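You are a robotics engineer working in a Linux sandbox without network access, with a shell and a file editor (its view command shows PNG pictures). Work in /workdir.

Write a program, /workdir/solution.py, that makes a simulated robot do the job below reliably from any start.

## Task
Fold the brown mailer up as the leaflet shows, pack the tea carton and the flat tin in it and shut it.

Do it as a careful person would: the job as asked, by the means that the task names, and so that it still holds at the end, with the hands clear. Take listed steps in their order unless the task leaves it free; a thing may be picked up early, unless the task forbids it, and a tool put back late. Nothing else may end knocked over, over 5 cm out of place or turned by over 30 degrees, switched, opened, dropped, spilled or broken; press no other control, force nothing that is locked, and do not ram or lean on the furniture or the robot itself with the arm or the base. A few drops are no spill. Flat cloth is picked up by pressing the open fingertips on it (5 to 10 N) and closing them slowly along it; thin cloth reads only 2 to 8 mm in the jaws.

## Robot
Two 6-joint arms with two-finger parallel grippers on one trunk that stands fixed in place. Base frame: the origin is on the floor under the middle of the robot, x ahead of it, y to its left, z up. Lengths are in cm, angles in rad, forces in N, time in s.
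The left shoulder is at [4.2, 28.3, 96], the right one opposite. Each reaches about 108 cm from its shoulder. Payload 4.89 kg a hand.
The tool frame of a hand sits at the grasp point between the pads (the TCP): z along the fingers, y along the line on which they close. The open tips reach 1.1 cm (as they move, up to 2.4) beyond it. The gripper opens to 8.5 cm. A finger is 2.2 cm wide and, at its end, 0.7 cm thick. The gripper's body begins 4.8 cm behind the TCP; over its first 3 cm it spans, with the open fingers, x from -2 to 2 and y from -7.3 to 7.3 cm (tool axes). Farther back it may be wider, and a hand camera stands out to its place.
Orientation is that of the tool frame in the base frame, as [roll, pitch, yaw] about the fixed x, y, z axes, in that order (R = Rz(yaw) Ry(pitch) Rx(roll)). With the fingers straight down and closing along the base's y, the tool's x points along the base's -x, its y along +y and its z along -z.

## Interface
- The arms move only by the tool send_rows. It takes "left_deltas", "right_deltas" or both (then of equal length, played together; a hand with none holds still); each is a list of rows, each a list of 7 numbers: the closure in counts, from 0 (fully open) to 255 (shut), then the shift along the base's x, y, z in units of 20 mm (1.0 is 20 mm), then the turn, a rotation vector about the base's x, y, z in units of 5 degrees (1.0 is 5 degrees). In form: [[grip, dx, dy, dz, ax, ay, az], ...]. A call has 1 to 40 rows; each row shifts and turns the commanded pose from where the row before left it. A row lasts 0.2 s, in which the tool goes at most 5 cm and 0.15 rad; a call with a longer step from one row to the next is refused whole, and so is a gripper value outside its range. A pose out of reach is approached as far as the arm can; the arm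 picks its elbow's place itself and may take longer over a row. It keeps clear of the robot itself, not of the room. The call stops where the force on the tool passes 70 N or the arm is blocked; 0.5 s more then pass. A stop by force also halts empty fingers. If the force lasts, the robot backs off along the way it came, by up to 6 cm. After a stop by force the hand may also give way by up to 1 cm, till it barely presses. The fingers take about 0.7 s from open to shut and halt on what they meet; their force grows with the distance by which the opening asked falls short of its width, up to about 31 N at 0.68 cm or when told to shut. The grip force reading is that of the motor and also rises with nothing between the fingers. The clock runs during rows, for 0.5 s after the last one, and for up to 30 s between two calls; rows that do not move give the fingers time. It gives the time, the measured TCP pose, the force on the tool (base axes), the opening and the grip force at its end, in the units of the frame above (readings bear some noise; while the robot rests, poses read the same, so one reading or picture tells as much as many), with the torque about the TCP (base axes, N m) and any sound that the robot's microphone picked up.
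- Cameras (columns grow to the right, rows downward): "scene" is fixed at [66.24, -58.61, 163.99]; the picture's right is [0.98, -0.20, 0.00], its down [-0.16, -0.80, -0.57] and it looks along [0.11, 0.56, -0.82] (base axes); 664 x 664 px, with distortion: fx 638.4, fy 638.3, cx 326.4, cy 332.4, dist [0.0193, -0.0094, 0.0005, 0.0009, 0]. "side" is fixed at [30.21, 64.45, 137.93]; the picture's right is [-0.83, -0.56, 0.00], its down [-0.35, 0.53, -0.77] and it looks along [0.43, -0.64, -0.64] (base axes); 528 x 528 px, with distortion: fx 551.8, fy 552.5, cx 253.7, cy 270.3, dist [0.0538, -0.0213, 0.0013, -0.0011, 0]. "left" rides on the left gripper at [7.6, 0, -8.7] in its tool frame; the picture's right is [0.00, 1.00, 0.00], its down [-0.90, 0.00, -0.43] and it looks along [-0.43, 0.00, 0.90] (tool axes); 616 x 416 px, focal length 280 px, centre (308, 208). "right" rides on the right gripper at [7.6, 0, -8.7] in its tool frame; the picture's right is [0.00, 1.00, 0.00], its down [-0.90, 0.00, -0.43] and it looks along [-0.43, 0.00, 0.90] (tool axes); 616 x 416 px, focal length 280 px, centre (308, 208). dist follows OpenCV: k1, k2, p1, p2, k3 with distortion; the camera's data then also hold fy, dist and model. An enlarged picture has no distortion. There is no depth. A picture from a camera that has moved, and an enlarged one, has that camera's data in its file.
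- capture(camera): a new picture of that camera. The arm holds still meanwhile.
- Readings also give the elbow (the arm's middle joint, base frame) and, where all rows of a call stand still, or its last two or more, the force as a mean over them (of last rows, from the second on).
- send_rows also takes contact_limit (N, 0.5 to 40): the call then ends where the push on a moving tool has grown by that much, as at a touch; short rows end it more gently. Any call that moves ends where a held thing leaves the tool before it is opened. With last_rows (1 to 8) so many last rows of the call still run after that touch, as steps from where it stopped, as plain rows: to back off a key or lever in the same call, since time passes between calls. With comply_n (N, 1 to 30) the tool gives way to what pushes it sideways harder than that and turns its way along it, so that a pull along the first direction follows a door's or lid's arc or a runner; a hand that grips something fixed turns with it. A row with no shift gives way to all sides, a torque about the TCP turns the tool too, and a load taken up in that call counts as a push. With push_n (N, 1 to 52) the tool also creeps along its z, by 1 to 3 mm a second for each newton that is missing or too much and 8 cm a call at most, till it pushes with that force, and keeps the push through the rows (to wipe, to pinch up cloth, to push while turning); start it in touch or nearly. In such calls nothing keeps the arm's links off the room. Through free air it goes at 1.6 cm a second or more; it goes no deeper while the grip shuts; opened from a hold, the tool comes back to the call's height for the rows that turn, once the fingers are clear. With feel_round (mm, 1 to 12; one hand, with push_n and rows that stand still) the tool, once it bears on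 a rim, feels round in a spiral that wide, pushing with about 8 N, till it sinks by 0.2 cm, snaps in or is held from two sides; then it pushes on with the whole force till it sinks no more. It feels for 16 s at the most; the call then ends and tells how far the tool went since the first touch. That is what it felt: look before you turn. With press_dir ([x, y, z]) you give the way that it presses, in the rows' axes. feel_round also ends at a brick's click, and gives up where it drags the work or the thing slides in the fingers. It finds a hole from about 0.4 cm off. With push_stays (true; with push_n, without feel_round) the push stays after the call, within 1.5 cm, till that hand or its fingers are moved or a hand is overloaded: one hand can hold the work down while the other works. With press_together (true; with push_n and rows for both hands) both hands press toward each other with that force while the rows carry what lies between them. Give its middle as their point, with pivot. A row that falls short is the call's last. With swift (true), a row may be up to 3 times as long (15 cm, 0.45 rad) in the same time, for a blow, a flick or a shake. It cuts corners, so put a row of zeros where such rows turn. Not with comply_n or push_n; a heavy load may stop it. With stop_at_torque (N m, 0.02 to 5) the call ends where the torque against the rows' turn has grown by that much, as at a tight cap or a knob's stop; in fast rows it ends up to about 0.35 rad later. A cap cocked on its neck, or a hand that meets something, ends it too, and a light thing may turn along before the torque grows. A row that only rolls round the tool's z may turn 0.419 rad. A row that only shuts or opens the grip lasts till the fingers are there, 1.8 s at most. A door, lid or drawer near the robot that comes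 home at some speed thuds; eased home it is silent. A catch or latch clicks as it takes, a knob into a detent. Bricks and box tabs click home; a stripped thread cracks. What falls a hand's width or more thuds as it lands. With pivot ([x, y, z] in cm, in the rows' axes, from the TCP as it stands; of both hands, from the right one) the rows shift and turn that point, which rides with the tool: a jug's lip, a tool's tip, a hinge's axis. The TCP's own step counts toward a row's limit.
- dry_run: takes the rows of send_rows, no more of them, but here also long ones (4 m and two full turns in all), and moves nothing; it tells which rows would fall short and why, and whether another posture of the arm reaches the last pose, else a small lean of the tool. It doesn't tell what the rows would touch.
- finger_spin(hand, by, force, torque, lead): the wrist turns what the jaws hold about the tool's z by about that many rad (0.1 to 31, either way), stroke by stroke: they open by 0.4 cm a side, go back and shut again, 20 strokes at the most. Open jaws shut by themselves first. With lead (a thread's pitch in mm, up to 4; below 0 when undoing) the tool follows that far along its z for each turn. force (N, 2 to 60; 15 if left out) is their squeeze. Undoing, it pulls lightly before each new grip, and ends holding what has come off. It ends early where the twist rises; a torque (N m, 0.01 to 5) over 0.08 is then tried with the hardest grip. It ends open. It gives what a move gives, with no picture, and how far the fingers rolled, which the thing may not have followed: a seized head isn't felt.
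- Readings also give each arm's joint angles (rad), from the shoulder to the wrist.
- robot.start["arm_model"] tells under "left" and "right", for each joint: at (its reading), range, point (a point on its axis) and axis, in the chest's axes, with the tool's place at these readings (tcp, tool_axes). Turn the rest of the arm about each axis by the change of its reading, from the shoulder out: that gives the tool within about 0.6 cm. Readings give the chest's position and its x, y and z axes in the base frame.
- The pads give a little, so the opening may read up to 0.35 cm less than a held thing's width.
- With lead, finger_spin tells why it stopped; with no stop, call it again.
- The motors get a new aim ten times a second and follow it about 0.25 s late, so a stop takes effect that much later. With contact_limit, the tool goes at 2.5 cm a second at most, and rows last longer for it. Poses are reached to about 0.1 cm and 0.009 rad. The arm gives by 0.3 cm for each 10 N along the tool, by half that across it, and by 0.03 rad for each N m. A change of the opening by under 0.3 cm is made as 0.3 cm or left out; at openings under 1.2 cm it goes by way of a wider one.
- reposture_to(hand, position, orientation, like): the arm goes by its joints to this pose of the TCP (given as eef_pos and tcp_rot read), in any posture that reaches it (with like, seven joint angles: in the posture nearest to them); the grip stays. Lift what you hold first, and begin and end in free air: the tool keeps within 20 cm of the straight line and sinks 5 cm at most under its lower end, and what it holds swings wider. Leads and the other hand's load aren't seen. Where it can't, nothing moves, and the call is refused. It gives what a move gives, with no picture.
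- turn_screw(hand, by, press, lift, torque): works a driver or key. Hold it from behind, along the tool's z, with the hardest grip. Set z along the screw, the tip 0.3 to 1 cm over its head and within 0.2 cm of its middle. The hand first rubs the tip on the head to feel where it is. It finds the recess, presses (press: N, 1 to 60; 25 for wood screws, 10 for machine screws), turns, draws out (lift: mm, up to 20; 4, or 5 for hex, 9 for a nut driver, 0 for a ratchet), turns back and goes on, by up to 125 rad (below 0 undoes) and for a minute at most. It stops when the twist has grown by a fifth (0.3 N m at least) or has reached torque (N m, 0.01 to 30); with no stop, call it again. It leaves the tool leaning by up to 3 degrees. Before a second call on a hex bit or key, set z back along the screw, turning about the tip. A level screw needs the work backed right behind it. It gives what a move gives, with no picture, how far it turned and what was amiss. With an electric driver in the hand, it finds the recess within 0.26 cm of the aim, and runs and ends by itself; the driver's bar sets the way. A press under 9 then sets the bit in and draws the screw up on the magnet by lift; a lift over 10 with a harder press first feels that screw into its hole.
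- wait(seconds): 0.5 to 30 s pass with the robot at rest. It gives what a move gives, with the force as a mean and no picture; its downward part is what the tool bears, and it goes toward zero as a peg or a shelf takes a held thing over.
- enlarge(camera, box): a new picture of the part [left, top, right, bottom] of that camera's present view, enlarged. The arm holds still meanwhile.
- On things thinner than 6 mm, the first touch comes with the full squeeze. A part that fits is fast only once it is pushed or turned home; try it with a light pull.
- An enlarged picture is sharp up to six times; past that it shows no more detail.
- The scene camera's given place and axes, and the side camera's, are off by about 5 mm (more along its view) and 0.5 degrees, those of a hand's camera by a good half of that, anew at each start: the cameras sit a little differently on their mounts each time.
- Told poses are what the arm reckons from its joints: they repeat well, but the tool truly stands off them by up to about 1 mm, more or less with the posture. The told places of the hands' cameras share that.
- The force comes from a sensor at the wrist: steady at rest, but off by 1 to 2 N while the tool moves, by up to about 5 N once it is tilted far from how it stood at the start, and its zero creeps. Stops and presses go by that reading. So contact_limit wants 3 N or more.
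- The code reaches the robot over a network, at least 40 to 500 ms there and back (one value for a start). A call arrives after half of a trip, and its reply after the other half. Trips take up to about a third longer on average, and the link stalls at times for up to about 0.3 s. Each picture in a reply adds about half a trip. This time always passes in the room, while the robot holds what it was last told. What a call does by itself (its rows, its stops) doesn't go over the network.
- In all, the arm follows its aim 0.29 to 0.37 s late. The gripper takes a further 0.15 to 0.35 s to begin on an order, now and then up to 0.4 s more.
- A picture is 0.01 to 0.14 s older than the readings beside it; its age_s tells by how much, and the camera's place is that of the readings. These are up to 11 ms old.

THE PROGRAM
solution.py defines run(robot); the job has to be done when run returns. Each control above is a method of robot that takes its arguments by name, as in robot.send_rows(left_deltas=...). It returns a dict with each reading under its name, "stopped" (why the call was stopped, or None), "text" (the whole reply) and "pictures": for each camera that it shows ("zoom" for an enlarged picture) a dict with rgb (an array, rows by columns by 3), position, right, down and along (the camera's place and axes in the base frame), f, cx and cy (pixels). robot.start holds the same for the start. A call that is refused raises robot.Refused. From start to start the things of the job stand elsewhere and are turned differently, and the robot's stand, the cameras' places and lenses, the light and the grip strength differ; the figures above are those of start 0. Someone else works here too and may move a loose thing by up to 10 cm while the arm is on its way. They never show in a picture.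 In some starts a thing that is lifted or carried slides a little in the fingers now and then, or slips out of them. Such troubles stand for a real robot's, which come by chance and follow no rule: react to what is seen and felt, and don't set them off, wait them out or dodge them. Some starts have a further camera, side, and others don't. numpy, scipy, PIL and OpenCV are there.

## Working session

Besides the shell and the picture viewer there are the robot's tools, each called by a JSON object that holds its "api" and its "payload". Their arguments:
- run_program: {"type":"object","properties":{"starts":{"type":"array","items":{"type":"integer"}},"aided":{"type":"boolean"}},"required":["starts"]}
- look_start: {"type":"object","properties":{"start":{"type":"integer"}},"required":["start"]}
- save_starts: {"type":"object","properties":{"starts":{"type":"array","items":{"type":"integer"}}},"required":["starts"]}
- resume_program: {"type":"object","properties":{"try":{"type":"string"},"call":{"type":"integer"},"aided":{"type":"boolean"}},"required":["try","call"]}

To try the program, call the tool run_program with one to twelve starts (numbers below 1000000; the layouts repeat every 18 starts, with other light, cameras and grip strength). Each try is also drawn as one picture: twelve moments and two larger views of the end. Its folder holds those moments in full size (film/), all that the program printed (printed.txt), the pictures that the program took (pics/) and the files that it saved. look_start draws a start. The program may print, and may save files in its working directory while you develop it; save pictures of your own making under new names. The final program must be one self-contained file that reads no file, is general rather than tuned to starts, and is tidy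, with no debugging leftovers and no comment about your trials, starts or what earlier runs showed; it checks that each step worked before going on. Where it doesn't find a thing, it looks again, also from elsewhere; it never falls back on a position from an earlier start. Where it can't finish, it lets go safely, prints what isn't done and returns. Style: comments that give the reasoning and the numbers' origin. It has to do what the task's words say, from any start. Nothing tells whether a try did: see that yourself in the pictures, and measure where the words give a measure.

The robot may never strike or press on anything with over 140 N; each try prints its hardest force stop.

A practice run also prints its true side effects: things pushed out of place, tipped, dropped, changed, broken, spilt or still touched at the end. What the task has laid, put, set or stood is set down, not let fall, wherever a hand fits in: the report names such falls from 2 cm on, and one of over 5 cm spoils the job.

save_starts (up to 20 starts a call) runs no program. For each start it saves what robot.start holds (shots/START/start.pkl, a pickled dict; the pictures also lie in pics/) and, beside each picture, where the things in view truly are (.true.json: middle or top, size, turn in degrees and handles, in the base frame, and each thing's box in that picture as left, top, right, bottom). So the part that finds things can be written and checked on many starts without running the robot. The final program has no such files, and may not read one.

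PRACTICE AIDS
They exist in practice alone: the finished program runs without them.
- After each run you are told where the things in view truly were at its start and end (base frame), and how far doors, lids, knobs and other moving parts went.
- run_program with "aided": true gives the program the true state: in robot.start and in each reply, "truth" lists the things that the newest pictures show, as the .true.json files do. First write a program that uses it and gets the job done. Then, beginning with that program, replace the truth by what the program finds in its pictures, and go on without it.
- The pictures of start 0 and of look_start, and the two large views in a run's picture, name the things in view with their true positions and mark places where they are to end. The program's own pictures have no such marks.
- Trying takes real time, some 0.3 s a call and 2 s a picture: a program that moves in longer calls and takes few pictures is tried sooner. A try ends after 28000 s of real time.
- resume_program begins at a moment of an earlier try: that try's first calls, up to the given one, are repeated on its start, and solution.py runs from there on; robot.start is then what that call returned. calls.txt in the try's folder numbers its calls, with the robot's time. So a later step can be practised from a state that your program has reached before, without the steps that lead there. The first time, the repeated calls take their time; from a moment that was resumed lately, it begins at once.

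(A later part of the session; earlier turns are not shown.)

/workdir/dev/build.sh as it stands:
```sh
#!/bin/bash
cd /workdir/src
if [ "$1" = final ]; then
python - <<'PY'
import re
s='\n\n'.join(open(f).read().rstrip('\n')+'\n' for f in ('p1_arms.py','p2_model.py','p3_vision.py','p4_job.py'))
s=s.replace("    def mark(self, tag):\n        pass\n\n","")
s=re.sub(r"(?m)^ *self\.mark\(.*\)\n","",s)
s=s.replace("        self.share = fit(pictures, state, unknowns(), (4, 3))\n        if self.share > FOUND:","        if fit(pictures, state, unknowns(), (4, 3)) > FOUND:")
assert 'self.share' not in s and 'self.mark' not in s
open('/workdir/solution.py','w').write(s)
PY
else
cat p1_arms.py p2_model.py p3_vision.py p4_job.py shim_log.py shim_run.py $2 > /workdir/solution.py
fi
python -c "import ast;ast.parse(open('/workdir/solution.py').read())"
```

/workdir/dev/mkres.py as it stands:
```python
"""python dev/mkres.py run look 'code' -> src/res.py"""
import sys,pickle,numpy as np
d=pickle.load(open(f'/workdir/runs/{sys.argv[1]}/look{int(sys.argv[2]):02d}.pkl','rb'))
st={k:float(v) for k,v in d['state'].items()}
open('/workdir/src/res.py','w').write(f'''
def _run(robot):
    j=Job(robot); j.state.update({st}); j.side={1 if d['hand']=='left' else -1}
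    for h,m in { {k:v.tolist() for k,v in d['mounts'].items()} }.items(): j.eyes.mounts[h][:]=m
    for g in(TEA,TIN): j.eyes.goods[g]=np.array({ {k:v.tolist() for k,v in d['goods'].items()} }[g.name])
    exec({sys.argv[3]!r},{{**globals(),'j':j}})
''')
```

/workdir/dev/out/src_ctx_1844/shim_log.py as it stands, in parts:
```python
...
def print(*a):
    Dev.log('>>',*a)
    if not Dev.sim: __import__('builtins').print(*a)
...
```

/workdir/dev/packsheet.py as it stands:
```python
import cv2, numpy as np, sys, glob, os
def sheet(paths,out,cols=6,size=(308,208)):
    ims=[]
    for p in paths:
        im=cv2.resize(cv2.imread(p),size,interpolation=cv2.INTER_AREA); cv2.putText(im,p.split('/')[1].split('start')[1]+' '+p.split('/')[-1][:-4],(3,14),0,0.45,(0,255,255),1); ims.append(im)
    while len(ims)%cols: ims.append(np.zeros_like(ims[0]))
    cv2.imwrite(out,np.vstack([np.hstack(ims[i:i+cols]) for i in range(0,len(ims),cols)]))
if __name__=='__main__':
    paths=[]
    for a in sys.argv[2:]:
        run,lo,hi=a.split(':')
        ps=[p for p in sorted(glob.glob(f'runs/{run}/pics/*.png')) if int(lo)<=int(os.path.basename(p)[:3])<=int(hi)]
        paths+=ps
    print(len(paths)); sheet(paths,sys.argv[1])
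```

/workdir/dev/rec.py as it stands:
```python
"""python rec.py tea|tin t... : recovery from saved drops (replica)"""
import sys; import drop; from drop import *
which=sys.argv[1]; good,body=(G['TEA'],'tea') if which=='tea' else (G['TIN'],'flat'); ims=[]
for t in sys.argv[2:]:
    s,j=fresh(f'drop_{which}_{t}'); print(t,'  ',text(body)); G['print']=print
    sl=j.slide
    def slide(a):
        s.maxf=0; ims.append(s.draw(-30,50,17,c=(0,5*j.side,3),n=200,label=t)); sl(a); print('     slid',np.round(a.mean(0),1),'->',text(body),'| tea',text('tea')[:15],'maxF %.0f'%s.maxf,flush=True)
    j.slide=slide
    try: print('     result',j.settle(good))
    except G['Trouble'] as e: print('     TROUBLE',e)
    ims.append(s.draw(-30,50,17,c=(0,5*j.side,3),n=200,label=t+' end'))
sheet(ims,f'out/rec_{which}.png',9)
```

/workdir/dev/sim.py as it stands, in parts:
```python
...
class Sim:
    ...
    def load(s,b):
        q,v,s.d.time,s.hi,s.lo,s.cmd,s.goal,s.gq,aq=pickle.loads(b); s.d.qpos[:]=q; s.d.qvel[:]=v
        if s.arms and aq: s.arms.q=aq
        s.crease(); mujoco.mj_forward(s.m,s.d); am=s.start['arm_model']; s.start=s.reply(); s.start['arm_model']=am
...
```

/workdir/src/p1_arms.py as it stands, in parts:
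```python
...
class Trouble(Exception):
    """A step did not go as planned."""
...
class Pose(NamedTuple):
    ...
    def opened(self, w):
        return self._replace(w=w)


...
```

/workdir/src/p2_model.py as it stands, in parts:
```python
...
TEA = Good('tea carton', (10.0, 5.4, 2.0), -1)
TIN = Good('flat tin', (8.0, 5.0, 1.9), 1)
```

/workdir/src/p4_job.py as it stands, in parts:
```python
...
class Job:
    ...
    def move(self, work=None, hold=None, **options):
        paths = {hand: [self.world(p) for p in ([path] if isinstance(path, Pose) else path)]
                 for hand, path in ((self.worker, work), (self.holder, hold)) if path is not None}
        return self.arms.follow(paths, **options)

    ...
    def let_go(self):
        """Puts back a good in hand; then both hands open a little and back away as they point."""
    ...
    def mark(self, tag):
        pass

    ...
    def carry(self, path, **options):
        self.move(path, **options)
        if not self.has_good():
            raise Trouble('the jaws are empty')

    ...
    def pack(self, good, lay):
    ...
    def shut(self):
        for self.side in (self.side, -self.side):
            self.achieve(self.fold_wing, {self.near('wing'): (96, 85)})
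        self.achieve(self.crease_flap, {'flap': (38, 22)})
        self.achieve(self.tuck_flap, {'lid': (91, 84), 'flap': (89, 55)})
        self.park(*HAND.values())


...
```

```bash
cd /workdir/dev; pgrep -f rec.py; cat out/rec_tea.txt out/rec_tin.txt | tr -d '\000' | grep -a -v -e Warn -e append | cut -c1-130
```

```text
0.50    u  -2.4 v  15.3 z  1.0 yaw   95 up H tilt   0
     slid [-2.4 15. ] -> u  -2.5 v  21.1 z  1.0 yaw   95 up H tilt   0 | tea u  -2.5 v  21.1 maxF 5
     result False
0.70    u  -3.0 v  13.9 z  4.0 yaw   99 up H tilt  41
     slid [-3.  14.3] -> u  -3.1 v  19.9 z  1.0 yaw   88 up H tilt   0 | tea u  -3.1 v  19.9 maxF 5
     result False
0.80    u  -2.4 v  12.3 z  4.5 yaw   92 up L tilt  40
     slid [-2.6 12.5] -> u  -2.5 v  14.5 z  1.0 yaw   90 up H tilt   0 | tea u  -2.5 v  14.5 maxF 4
     slid [-2.4 14.3] -> u  -2.6 v  19.6 z  1.0 yaw   90 up H tilt   0 | tea u  -2.6 v  19.6 maxF 5
     result False
1.00    u  -1.6 v  12.4 z  4.6 yaw  104 up L tilt  45
     slid [-1.6 12.9] -> u  -1.6 v  14.7 z  1.0 yaw   89 up H tilt   0 | tea u  -1.6 v  14.7 maxF 5
     slid [-1.5 14.4] -> u  -1.6 v  20.0 z  1.0 yaw   89 up H tilt   0 | tea u  -1.6 v  20.0 maxF 5
     result False
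1.20    u  -1.1 v  -2.4 z  1.3 yaw   96 up H tilt   0
     slid [-1.1 -2.3] -> u   0.3 v  -0.4 z  1.3 yaw   97 up H tilt   0 | tea u   0.3 v  -0.4 maxF 6
     result True
1.30    u  -1.7 v   5.2 z  4.6 yaw   90 up L tilt  43
     slid [-1.7  5.6] -> u  -1.3 v   3.5 z  3.8 yaw   90 up H tilt  32 | tea u  -1.3 v   3.5 maxF 5
     slid [-1.3  3.6] -> u  -0.2 v   1.1 z  1.3 yaw   90 up H tilt   0 | tea u  -0.2 v   1.1 maxF 6
     result True
1.40    u  -1.7 v   4.1 z  4.3 yaw   91 up H tilt  40
     slid [-1.7  4.3] -> u  -1.6 v   3.5 z  3.7 yaw   90 up H tilt  30 | tea u  -1.6 v   3.5 maxF 5
     slid [-1.5  3.2] -> u  -0.2 v   1.0 z  1.3 yaw   89 up H tilt   0 | tea u  -0.2 v   1.0 maxF 6
     result True
1.50    u  -1.1 v   3.2 z  1.3 yaw   90 up H tilt   0
     slid [-1.1  3.2] -> u  -0.1 v   1.1 z  1.3 yaw   90 up H tilt   0 | tea u  -0.1 v   1.1 maxF 6
     result True
1.80    u  -0.8 v   1.9 z  1.3 yaw   90 up H tilt   0
     result True
     slid [-1.7  4.3] -> u  -1.6 v   4.1 z  4.3 yaw   91 up H tilt  40 | tea u  -1.6 v   4.1 maxF 4
     slid [-1.6  4.3] -> u  -1.6 v   4.1 z  4.3 yaw   91 up H tilt  40 | tea u  -1.6 v   4.1 maxF 5
     slid [-1.7  4.3] -> u  -1.6 v   4.0 z  4.3 yaw   91 up H tilt  40 | tea u  -1.6 v   4.0 maxF 5
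     TROUBLE the tea carton does not come to lie right
1.50    u  -1.1 v   3.2 z  1.3 yaw   90 up H tilt   0
     slid [-1.1  3.2] -> u  -1.1 v   3.2 z  1.3 yaw   90 up H tilt   0 | tea u  -1.1 v   3.2 maxF 6
     slid [-1.1  3.2] -> u  -1.1 v   3.2 z  1.3 yaw   90 up H tilt   0 | tea u  -1.1 v   3.2 maxF 6
     slid [-1.2  3.2] -> u  -1.2 v   3.1 z  1.3 yaw   90 up H tilt   0 | tea u  -1.2 v   3.1 maxF 6
     slid [-1.1  3.2] -> u  -1.2 v   3.1 z  1.3 yaw   91 up H tilt   0 | tea u  -1.2 v   3.1 maxF 6
     slid [-1.2  3.1] -> u  -1.2 v   3.0 z  1.3 yaw   91 up H tilt   0 | tea u  -1.2 v   3.0 maxF 6
     TROUBLE the tea carton does not come to lie right
1.80    u  -0.8 v   1.9 z  1.3 yaw   90 up H tilt   0
     result True
0.80    u  -2.6 v -12.3 z  1.0 yaw    0 up H tilt   0
     slid [-2.5 11.8] -> u  -2.6 v -20.0 z  0.9 yaw    3 up H tilt   0 | tea u   0.2 v   0.9 maxF 5
     result False
1.10    u  -2.6 v  -8.7 z  7.5 yaw  180 up H tilt   0
     slid [-2.8  9.2] -> u  -3.4 v -11.1 z  2.5 yaw  174 up W tilt   0 | tea u   0.0 v   0.9 maxF 9
     slid [-3.3 10.9] -> u  -3.7 v -20.7 z  2.5 yaw    6 up W tilt   0 | tea u   0.0 v   0.9 maxF 5
     result False
1.20    u  -2.6 v  -7.2 z  7.5 yaw  180 up H tilt   3
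     slid [-2.8  7.5] -> u  -1.0 v  -5.6 z  2.4 yaw    1 up H tilt  33 | tea u  -0.0 v   1.0 maxF 6
     slid [-1.   5.6] -> u   0.4 v  -0.9 z  3.2 yaw  177 up H tilt   0 | tea u   0.7 v   3.3 maxF 12
     result True
1.30    u  -2.2 v  -5.4 z  5.3 yaw    3 up H tilt  34
     slid [-2.3  5.5] -> u  -1.0 v  -5.4 z  2.6 yaw    1 up H tilt  37 | tea u   0.1 v   0.9 maxF 4
     slid [-1.   5.3] -> u   0.5 v  -1.0 z  3.2 yaw    1 up H tilt   0 | tea u   0.1 v   0.9 maxF 9
     result True
1.40    u  -1.9 v  -4.6 z  5.2 yaw    2 up H tilt  32
     slid [-2.   4.6] -> u  -1.0 v  -5.2 z  2.7 yaw    2 up H tilt  41 | tea u   0.2 v   0.9 maxF 5
     slid [-1.   5.1] -> u   0.5 v  -1.1 z  3.2 yaw    0 up H tilt   0 | tea u   0.2 v   0.9 maxF 7
     result True
1.50    u  -1.5 v  -3.6 z  3.2 yaw  179 up H tilt   0
     slid [-1.5  3.7] -> u   0.6 v   0.0 z  3.2 yaw    0 up H tilt   0 | tea u   0.1 v   0.9 maxF 5
     result True
2.00    u  -0.6 v   0.3 z  3.2 yaw  180 up H tilt   0
     slid [-0.6 -0.2] -> u   0.5 v   0.1 z  3.2 yaw  180 up H tilt   0 | tea u   0.1 v   0.9 maxF 5
     result True
```

```bash
cd /workdir; cat > dev/looks.py <<'E'
import sys,pickle,glob
r=sys.argv[1]; calls=[l.split() for l in open(f'/workdir/runs/{r}/calls.txt') if l[:1].isdigit()]
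caps=[c for c in calls if c[3]=='capture']
for i,f in enumerate(sorted(glob.glob(f'/workdir/runs/{r}/look*.pkl'))):
    d=pickle.load(open(f,'rb'))
    if 'pack' in d['where'] or 'lock_sides' in d['where']: print(i,caps[i][0],d['hand'],d['where'][-2:],end=' | ')
E
for r in 029_start101 029_start104 029_start107; do echo; echo $r; python3 dev/looks.py $r; grep -m1 -A1 "good" runs/$r/log.txt; done 2>&1 | cut -c1-1300
```

```text
029_start101
20 132 right ['look', 'pictures_from'] | 21 134 right ['look', 'pictures_from'] | 22 155 right ['look', 'pictures_from'] | 23 157 right ['look', 'pictures_from'] | 24 176 left ['look', 'pictures_from'] | 25 178 left ['look', 'pictures_from'] | 26 197 left ['look', 'pictures_from'] | 27 199 left ['look', 'pictures_from'] | 28 202 left ['locate', 'pictures_from'] | 29 208 left ['lay_tea', 'fetch'] | 30 211 left ['lay_tea', 'fetch'] | 31 223 left ['look', 'pictures_from'] | 32 225 left ['look', 'pictures_from'] | 33 229 right ['locate', 'pictures_from'] | 34 232 right ['lay_tin', 'fetch'] | 35 235 right ['lay_tin', 'fetch'] | 36 241 right ['pack', 'lay_tin'] | 37 247 right ['look', 'pictures_from'] | 38 249 right ['look', 'pictures_from'] |    good tea carton [68.1 33.9 74.  31.3] err [-0.   0.  -0.7]
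   good flat tin [ 63.5 -38.   74.   90.5] err [0.1 0.1 0.5]

029_start104
20 132 left ['look', 'pictures_from'] | 21 134 left ['look', 'pictures_from'] | 22 153 left ['look', 'pictures_from'] | 23 155 left ['look', 'pictures_from'] | 24 174 right ['look', 'pictures_from'] | 25 176 right ['look', 'pictures_from'] | 26 196 right ['look', 'pictures_from'] | 27 198 right ['look', 'pictures_from'] | 28 201 left ['locate', 'pictures_from'] | 29 207 left ['lay_tea', 'fetch'] | 30 210 left ['lay_tea', 'fetch'] | 31 222 left ['look', 'pictures_from'] | 32 224 left ['look', 'pictures_from'] | 33 228 right ['locate', 'pictures_from'] | 34 231 right ['lay_tin', 'fetch'] | 35 234 right ['lay_tin', 'fetch'] | 36 240 right ['pack', 'lay_tin'] | 37 246 right ['look', 'pictures_from'] | 38 248 right ['look', 'pictures_from'] |    good tea carton [62.3 36.7 74.  16.9] err [ 0.  -0.1 -0.1]
   good tea carton [62.6 36.8 74.  18.2] err [ 0.3 -0.   1.2]

029_start107
20 132 left ['look', 'pictures_from'] | 21 134 left ['look', 'pictures_from'] | 22 155 left ['look', 'pictures_from'] | 23 157 left ['look', 'pictures_from'] | 24 176 right ['look', 'pictures_from'] | 25 178 right ['look', 'pictures_from'] | 26 199 right ['look', 'pictures_from'] | 27 201 right ['look', 'pictures_from'] | 28 204 left ['locate', 'pictures_from'] | 29 210 left ['lay_tea', 'fetch'] | 30 213 left ['lay_tea', 'fetch'] | 31 225 left ['look', 'pictures_from'] | 32 227 left ['look', 'pictures_from'] | 33 231 right ['locate', 'pictures_from'] | 34 234 right ['lay_tin', 'fetch'] | 35 237 right ['lay_tin', 'fetch'] | 36 243 right ['pack', 'lay_tin'] | 37 249 right ['look', 'pictures_from'] | 38 251 right ['look', 'pictures_from'] |    good tea carton [ 40.4  21.1  74.  175. ] err [ 0.  -0.1 -0. ]
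   good flat tin [ 43.  -38.4  74.   13.1] err [0.1 0.1 0.1]
```

```bash
cd /workdir; cat > dev/mkslip.py <<'E'
"""python dev/mkslip.py run look 'tea drops' 'tin drops' -> src/res.py with deliberate drops"""
import sys,subprocess
run,look,tea,tin=sys.argv[1:5]
code=f'''
todo={{5.4:[{tea}],5.0:[{tin}]}}; carry=j.carry
def dropping(path,**k):
    if isinstance(path,list) and path[-1].p[2]>10:
        w=round(path[-1].w+.35,1)
        if todo[w]:
            v=todo[w].pop(0)+(3.2 if w==5.4 else 0); P=[q.p for q in path][::-1]; vs=[q[1] for q in P]
            at=path[-1]._replace(p=np.array([np.interp(v,vs,[q[i] for q in P]) for i in range(3)]))
            j.move([path[0],at]); j.move(at.opened(w+1),rest=3); j.mark('out DROP %.1f'%v); raise Trouble('the jaws are empty')
    carry(path,**k)
j.carry=dropping
try:
    j.pack(TEA,j.lay_tea); j.pack(TIN,j.lay_tin); j.shut(); print('done')
except Trouble as t: print('GIVE UP',t); j.let_go()
'''
subprocess.run(['python','/workdir/dev/mkres.py',run,look,code],check=True)
E
python dev/mkslip.py 029_start101 27 "11,6" "11.3,6.5" && dev/build.sh x res.py
```

```text
(no output)
```

{"api": "resume_program", "payload": {"try": "029_start101", "call": 199, "aided": true}}

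```text
start 101: the program ran to its end; ended at 826 s after 176 calls; force stops 0; side effects: none; picture: runs/036_start101/film.png
truly, at the start (base frame, cm): brown mailer middle [58.9, -9.8, 74.1], turned -83.0 degrees; tea carton middle [68.1, 33.9, 75.0], turned 32.0 degrees; brown mailer inside top [59.3, -9.7, 74.3], turned -83.0 degrees; flat tin middle [63.4, -38.1, 74.9], turned 90.0 degrees; brown mailer right inner wall middle [61.3, -28.8, 74.1], turned to 0.0 degrees (shut 90.0, open 0.0); brown mailer right wall top middle [60.9, -25.4, 74.1], turned to 0.0 degrees (shut 90.0, open 0.0); brown mailer right front ear middle [51.8, -22.0, 74.1], turned to -0.0 degrees (shut 90.0, open 0.0); brown mailer right outer wall middle [60.5, -21.9, 74.1], turned to -0.0 degrees (shut 90.0, open 0.0); brown mailer right back ear middle [68.8, -19.8, 74.1], turned to 0.0 degrees (shut 90.0, open 0.0); brown mailer left inner wall middle [56.5, 9.2, 74.1], turned to 0.0 degrees (shut 90.0, open 0.0); brown mailer front wall middle [50.3, -10.9, 74.1], turned to -0.0 degrees (shut 90.0, open 0.0); brown mailer left wall top middle [56.9, 5.8, 74.1], turned to 0.0 degrees (shut 90.0, open 0.0); brown mailer left back ear middle [66.0, 2.4, 74.1], turned to 0.0 degrees (shut 90.0, open 0.0); brown mailer left outer wall middle [57.4, 2.4, 74.1], turned to -0.0 degrees (shut 90.0, open 0.0); brown mailer left lid wing middle [74.8, 2.6, 74.1], turned to 0.0 degrees (shut 90.0, open 0.0); brown mailer right lid wing middle [77.3, -17.8, 74.1], turned to 0.0 degrees (shut 90.0, open 0.0)
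truly, at the end (base frame, cm): brown mailer middle [57.7, 0.0, 74.1], turned -89.0 degrees; tea carton middle [60.3, -0.5, 75.3], turned -89.0 degrees; brown mailer inside top [58.1, 0.0, 74.3], turned -89.0 degrees; flat tin middle [63.4, -38.1, 74.9], turned 90.0 degrees; brown mailer left lid wing middle [63.4, 10.4, 85.9], turned to 0.1 degrees (shut 90.0, open 0.0); brown mailer right lid wing middle [63.7, -10.2, 85.9], turned to 0.3 degrees (shut 90.0, open 0.0); brown mailer right wall top middle [57.9, -8.8, 80.5], turned to 88.0 degrees (shut 90.0, open 0.0); brown mailer left wall top middle [57.6, 8.8, 80.4], turned to 91.7 degrees (shut 90.0, open 0.0); brown mailer right outer wall middle [57.9, -9.1, 77.3], turned to 89.6 degrees (shut 90.0, open 0.0); brown mailer left outer wall middle [57.6, 9.1, 77.3], turned to 89.6 degrees (shut 90.0, open 0.0); brown mailer left back ear middle [60.7, 8.8, 77.2], turned to 89.5 degrees (shut 90.0, open 0.0); brown mailer right back ear middle [61.0, -8.7, 77.2], turned to 89.5 degrees (shut 90.0, open 0.0); brown mailer right inner wall middle [57.9, -8.4, 77.4], turned to 91.3 degrees (shut 90.0, open 0.0); brown mailer left inner wall middle [57.6, 8.4, 77.3], turned to 87.6 degrees (shut 90.0, open 0.0); brown mailer right front ear middle [54.8, -8.8, 77.2], turned to 89.5 degrees (shut 90.0, open 0.0); brown mailer left front ear middle [54.5, 8.7, 77.2], turned to 89.5 degrees (shut 90.0, open 0.0)
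truly, parts that move: brown mailer right inner wall turns from 90 (shut) to 0 (open) degrees: 0 at the start, 0 to 109.5 on the way, 91.3 at the end; brown mailer right wall top turns from 90 (shut) to 0 (open) degrees: 0 at the start, -0.5 to 98.2 on the way, 88 at the end; brown mailer right front ear turns from 90 (shut) to 0 (open) degrees: -0 at the start, -38.2 to 145.5 on the way, 89.5 at the end; brown mailer right outer wall turns from 90 (shut) to 0 (open) degrees: -0 at the start, -0 to 90.4 on the way, 89.6 at the end; brown mailer right back ear turns from 90 (shut) to 0 (open) degrees: 0 at the start, -30 to 154.6 on the way, 89.5 at the end; brown mailer left inner wall turns from 90 (shut) to 0 (open) degrees: 0 at the start, 0 to 107.5 on the way, 87.6 at the end; brown mailer front wall turns from 90 (shut) to 0 (open) degrees: -0 at the start, -2.3 to 150.9 on the way, 90 at the end; brown mailer left wall top turns from 90 (shut) to 0 (open) degrees: 0 at the start, -0.5 to 99.2 on the way, 91.7 at the end
lay_tea: the jaws are empty
lay_tea: the jaws are empty
GIVE UP the tea carton does not come to lie right
```

```bash
cd /workdir; cat > dev/lg.sh <<'E'
sed -e 's/ [A-Z][A-Z]*=-\?[0-9]*//g' -e 's/ [a-z]\{1,3\}=-\?[0-9]*\b//g' -e 's/in([^)]*)//g' /workdir/runs/$1/log.txt | grep -v -E " (down|grip|high|wing|set|pinch|162|181):|LOOK n2|good " | cut -c1-${2:-175}
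E
bash dev/lg.sh 036_start101; python3 - <<'E'
import sys,glob; sys.path.insert(0,'/workdir/dev')
from packsheet import sheet
import pickle,cv2,numpy as np
ims=[]
for f in sorted(glob.glob('/workdir/runs/036_start101/look*.pkl')):
    d=pickle.load(open(f,'rb'))
    if 'extent' in d['where']: ims.append(d['picture']['rgb'][20:260,140:480,::-1])
while len(ims)%5: ims.append(ims[0]*0)
cv2.imwrite('/workdir/dev/out/ext.png',np.vstack([np.hstack(ims[i:i+5]) for i in range(0,len(ims),5)]))
E
```

```text
521 l out DROP 14.2: tip(-2.6 14.1 12.1) w6.40 F(0.7 0.3 0.4) H1 box(-0.0 0.0 0.1 0.0) ff0 tea(-2.3 12.1 4.5 2.0 51.0) fla(6.0 -38.5 0.9 0.0 0.0)
>> lay_tea: the jaws are empty
536 l out extent [[-5.8, 8.6], [0.5, 15.6]]: tip(4.8 4.1 29.0) w0.00 F(0.4 -0.7 0.1) H1 box(-0.2 0.0 -0.1 0.0) ff25 tea(-2.4 12.2 4.5 2.0 51.0) fla(5.8 -38.5 0.9 0.0 0.0)
   STOP stopped in row 10 (left hand): the force on the tool changed by as much as was asked; the 
552 l low touch: tip(-2.7 10.1 8.0) w0.00 F(0.2 -0.0 0.3) H1 box(-0.1 0.0 -0.1 0.0) ff25 tea(-2.7 14.5 1.0 2.0 0.0) fla(5.8 -38.5 0.9 0.0 0.0)
563 l low slid: tip(-2.5 19.1 4.8) w0.00 F(0.5 0.4 0.4) H1 box(-0.1 0.0 -0.1 0.0) ff25 tea(-2.7 15.1 1.0 2.0 0.0) fla(5.8 -38.5 0.9 0.0 0.0)
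574 l out extent [[-5.4, 9.9], [0.1, 19.8]]: tip(4.8 4.0 29.0) w0.00 F(-0.3 -0.2 0.4) H1 box(-0.1 0.0 0.1 0.0) ff25 tea(-2.8 15.1 1.0 2.0 0.0) fla(5.8 -38.5 0.9 0.0 0.0)
   STOP stopped in row 25 (left hand): the force on the tool changed by as much as was asked; the 
593 l low touch: tip(-2.7 11.3 2.0) w0.00 F(0.6 -0.4 1.4) H1 box(0.1 -0.0 -0.5 0.0) ff23 tea(-2.8 15.1 1.0 2.0 0.0) fla(5.8 -38.5 0.9 0.0 0.0)
601 l low slid: tip(-2.9 17.5 4.9) w0.00 F(0.9 0.3 0.2) H1 box(0.1 -0.0 -0.5 0.0) ff23 tea(-2.9 21.1 1.0 2.0 0.0) fla(5.8 -38.5 0.9 0.0 0.0)
612 l out extent [[-5.9, 15.6], [-0.5, 23.9]]: tip(4.8 4.1 28.9) w0.00 F(0.3 0.5 0.4) H2 box(-0.1 0.0 -0.3 0.0) ff23 tea(-3.2 21.1 1.0 2.0 0.0) fla(5.7 -38.4 0.9 0.0 0.0)
   no good
642 l out DROP 9.2: tip(-2.0 9.2 11.9) w6.40 F(0.6 0.2 0.2) H1 box(-0.0 0.0 -0.3 0.0) ff0 tea(-1.3 5.8 4.8 1.0 51.0) fla(5.7 -38.4 0.9 0.0 0.0)
>> lay_tea: the jaws are empty
658 l out extent [[-5.9, -4.3], [1.8, 10.3]]: tip(4.9 4.1 28.9) w0.00 F(0.7 -0.2 0.3) H1 box(-0.1 -0.0 -0.4 0.0) ff22 tea(-1.4 5.7 4.8 1.0 51.0) fla(5.5 -38.5 0.9 0.0 0.0)
   STOP stopped in row 13 (left hand): the force on the tool changed by as much as was asked; the 
674 l low touch: tip(-1.9 8.9 6.6) w0.00 F(0.8 -0.4 1.7) H1 box(0.2 -0.1 -0.2 0.0) ff16 tea(-1.1 2.9 1.3 1.0 0.0) fla(5.5 -38.5 0.9 0.0 0.0)
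681 l low slid: tip(0.4 5.8 8.4) w0.00 F(1.1 -0.2 -0.1) H1 box(0.2 -0.1 -0.4 0.0) ff16 tea(-1.1 2.9 1.3 1.0 0.0) fla(5.5 -38.5 0.9 0.0 0.0)
692 l out extent [[-5.8, -2.0], [1.6, 8.0]]: tip(4.8 4.0 28.9) w0.00 F(-0.1 0.0 0.1) H1 box(-0.1 -0.0 -0.1 0.0) ff16 tea(-1.3 3.0 1.3 1.0 0.0) fla(5.3 -38.4 0.9 0.0 0.0)
   STOP stopped in row 24 (left hand): the force on the tool changed by as much as was asked; the 
711 l low touch: tip(-2.0 6.5 2.3) w0.00 F(0.8 0.1 0.9) H1 box(0.0 -0.1 -0.3 0.0) ff24 tea(-1.2 3.0 1.3 1.0 0.0) fla(5.3 -38.4 0.9 0.0 0.0)
716 l low slid: tip(0.5 3.5 5.2) w0.00 F(0.1 -0.0 -0.3) H1 box(0.1 -0.1 -0.6 0.0) ff23 tea(1.1 0.3 1.3 1.0 0.0) fla(5.3 -38.4 0.9 0.0 0.0)
728 l out extent [[-5.9, -4.6], [3.7, 7.3]]: tip(4.8 4.0 28.9) w0.00 F(0.6 -0.1 0.5) H1 box(-0.1 -0.0 -0.4 0.0) ff24 tea(0.8 0.4 1.3 1.0 0.0) fla(5.0 -38.4 0.9 0.0 0.0)
   STOP stopped in row 24 (left hand): the force on the tool changed by as much as was asked; the 
746 l low touch: tip(-1.1 5.7 2.3) w0.00 F(1.2 -0.2 1.3) H1 box(0.1 -0.1 -0.3 0.0) ff25 tea(1.1 0.3 1.3 1.0 0.0) fla(5.0 -38.4 0.9 0.0 0.0)
750 l low slid: tip(0.6 4.5 5.2) w0.00 F(-0.2 -0.3 -0.3) H1 box(0.1 -0.1 -0.6 0.0) ff25 tea(2.3 -0.6 1.3 1.0 0.0) fla(5.0 -38.4 0.9 0.0 0.0)
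761 l out extent [[-5.8, -5.5], [4.8, 6.5]]: tip(4.8 4.2 28.9) w0.00 F(0.4 -0.4 0.1) H1 box(-0.2 -0.1 -0.1 0.0) ff25 tea(2.1 -0.5 1.3 1.0 0.0) fla(5.0 -38.3 0.9 0.0 0.0)
   STOP stopped in row 24 (left hand): the force on the tool changed by as much as was asked; the 
780 l low touch: tip(-0.5 4.9 2.3) w0.00 F(-0.4 0.4 4.5) H2 box(0.0 -0.1 -0.1 0.0) ff25 tea(2.2 -0.6 1.3 1.0 0.0) fla(5.0 -38.3 0.9 0.0 0.0)
783 l low slid: tip(0.5 4.5 5.2) w0.00 F(0.0 0.4 -0.6) H1 box(0.0 -0.1 -0.4 0.0) ff25 tea(2.5 -0.7 1.3 1.0 0.0) fla(5.0 -38.3 0.9 0.0 0.0)
794 l out extent [[-5.7, -5.6], [5.0, 4.5]]: tip(4.8 4.2 29.0) w0.00 F(0.5 0.1 0.0) H1 box(-0.2 -0.0 0.1 0.0) ff25 tea(2.3 -0.7 1.3 1.0 0.0) fla(4.9 -38.2 0.9 0.0 0.0)
   STOP stopped in row 24 (right hand): the force on the tool changed by as much as was asked; the
812 r low touch: tip(-0.3 4.1 2.3) w0.00 F(-0.2 -0.6 1.6) H1 box(-0.1 0.0 -0.1 0.0) ff22 tea(2.4 0.6 1.3 1.0 0.0) fla(4.9 38.2 0.9 0.0 0.0)
815 r low slid: tip(0.5 3.5 5.2) w0.00 F(-0.6 -0.5 0.4) H2 box(0.0 0.0 -0.1 0.0) ff22 tea(2.5 0.6 1.3 1.0 0.0) fla(4.9 38.2 0.9 0.0 0.0)
>> GIVE UP the tea carton does not come to lie right
```

View /workdir/dev/out/ext.png

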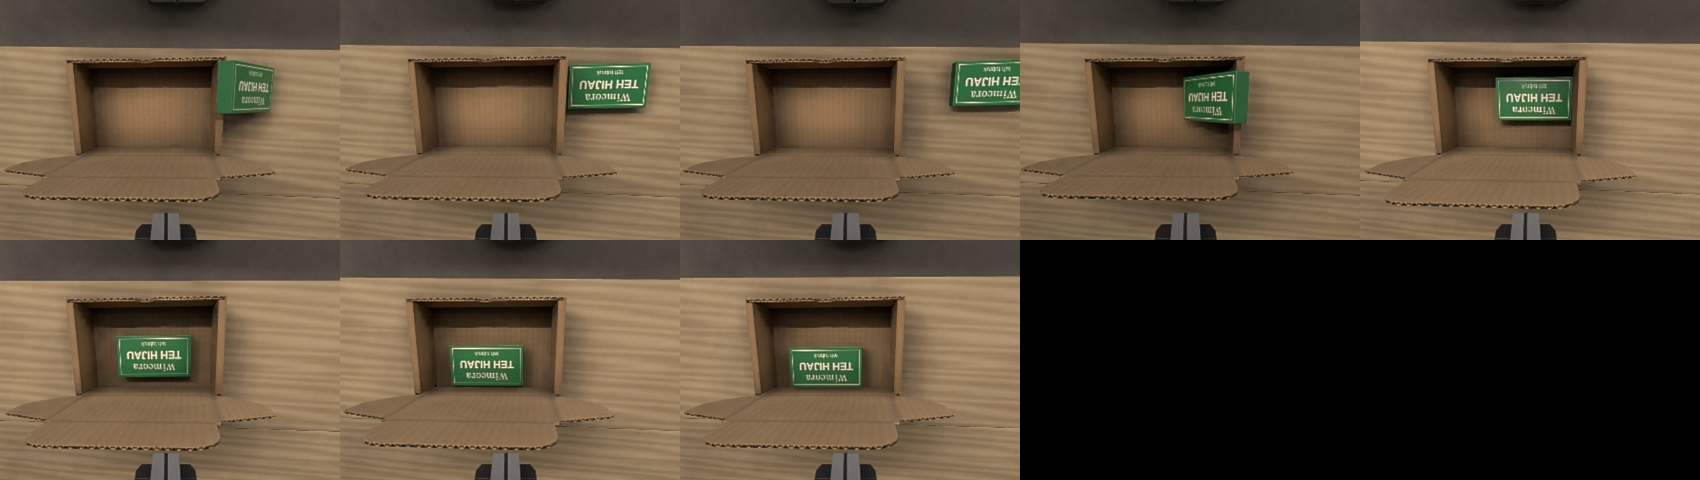

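```bash
cd /workdir; cat > dev/extchk.py <<'E'
import sys,glob,pickle,cv2,numpy as np
G={}
for f in ['p1_arms','p2_model','p3_vision']: exec(open(f'/workdir/src/{f}.py').read(),G)
ims=[]
for f in sorted(glob.glob(f'/workdir/runs/{sys.argv[1]}/look*.pkl')):
    d=pickle.load(open(f,'rb'))
    if 'extent' in d['where']:
        P=G['Picture'](d['picture'],d['mounts'][d['hand']]); im=d['picture']['rgb'][...,::-1].copy()
        for g,c in((G['TEA'],(255,0,255)),(G['TIN'],(255,255,0))):
            m=G['coloured'](P,g); im[m>0]=c; im[cv2.morphologyEx(m,cv2.MORPH_OPEN,np.ones((7,7)))>0]=255
        ims.append(im[20:260,140:480])
while len(ims)%5: ims.append(ims[0]*0)
cv2.imwrite('/workdir/dev/out/ext.png',np.vstack([np.hstack(ims[i:i+5]) for i in range(0,len(ims),5)]))
E
python dev/extchk.py 036_start101
```

```text
(no output)
```

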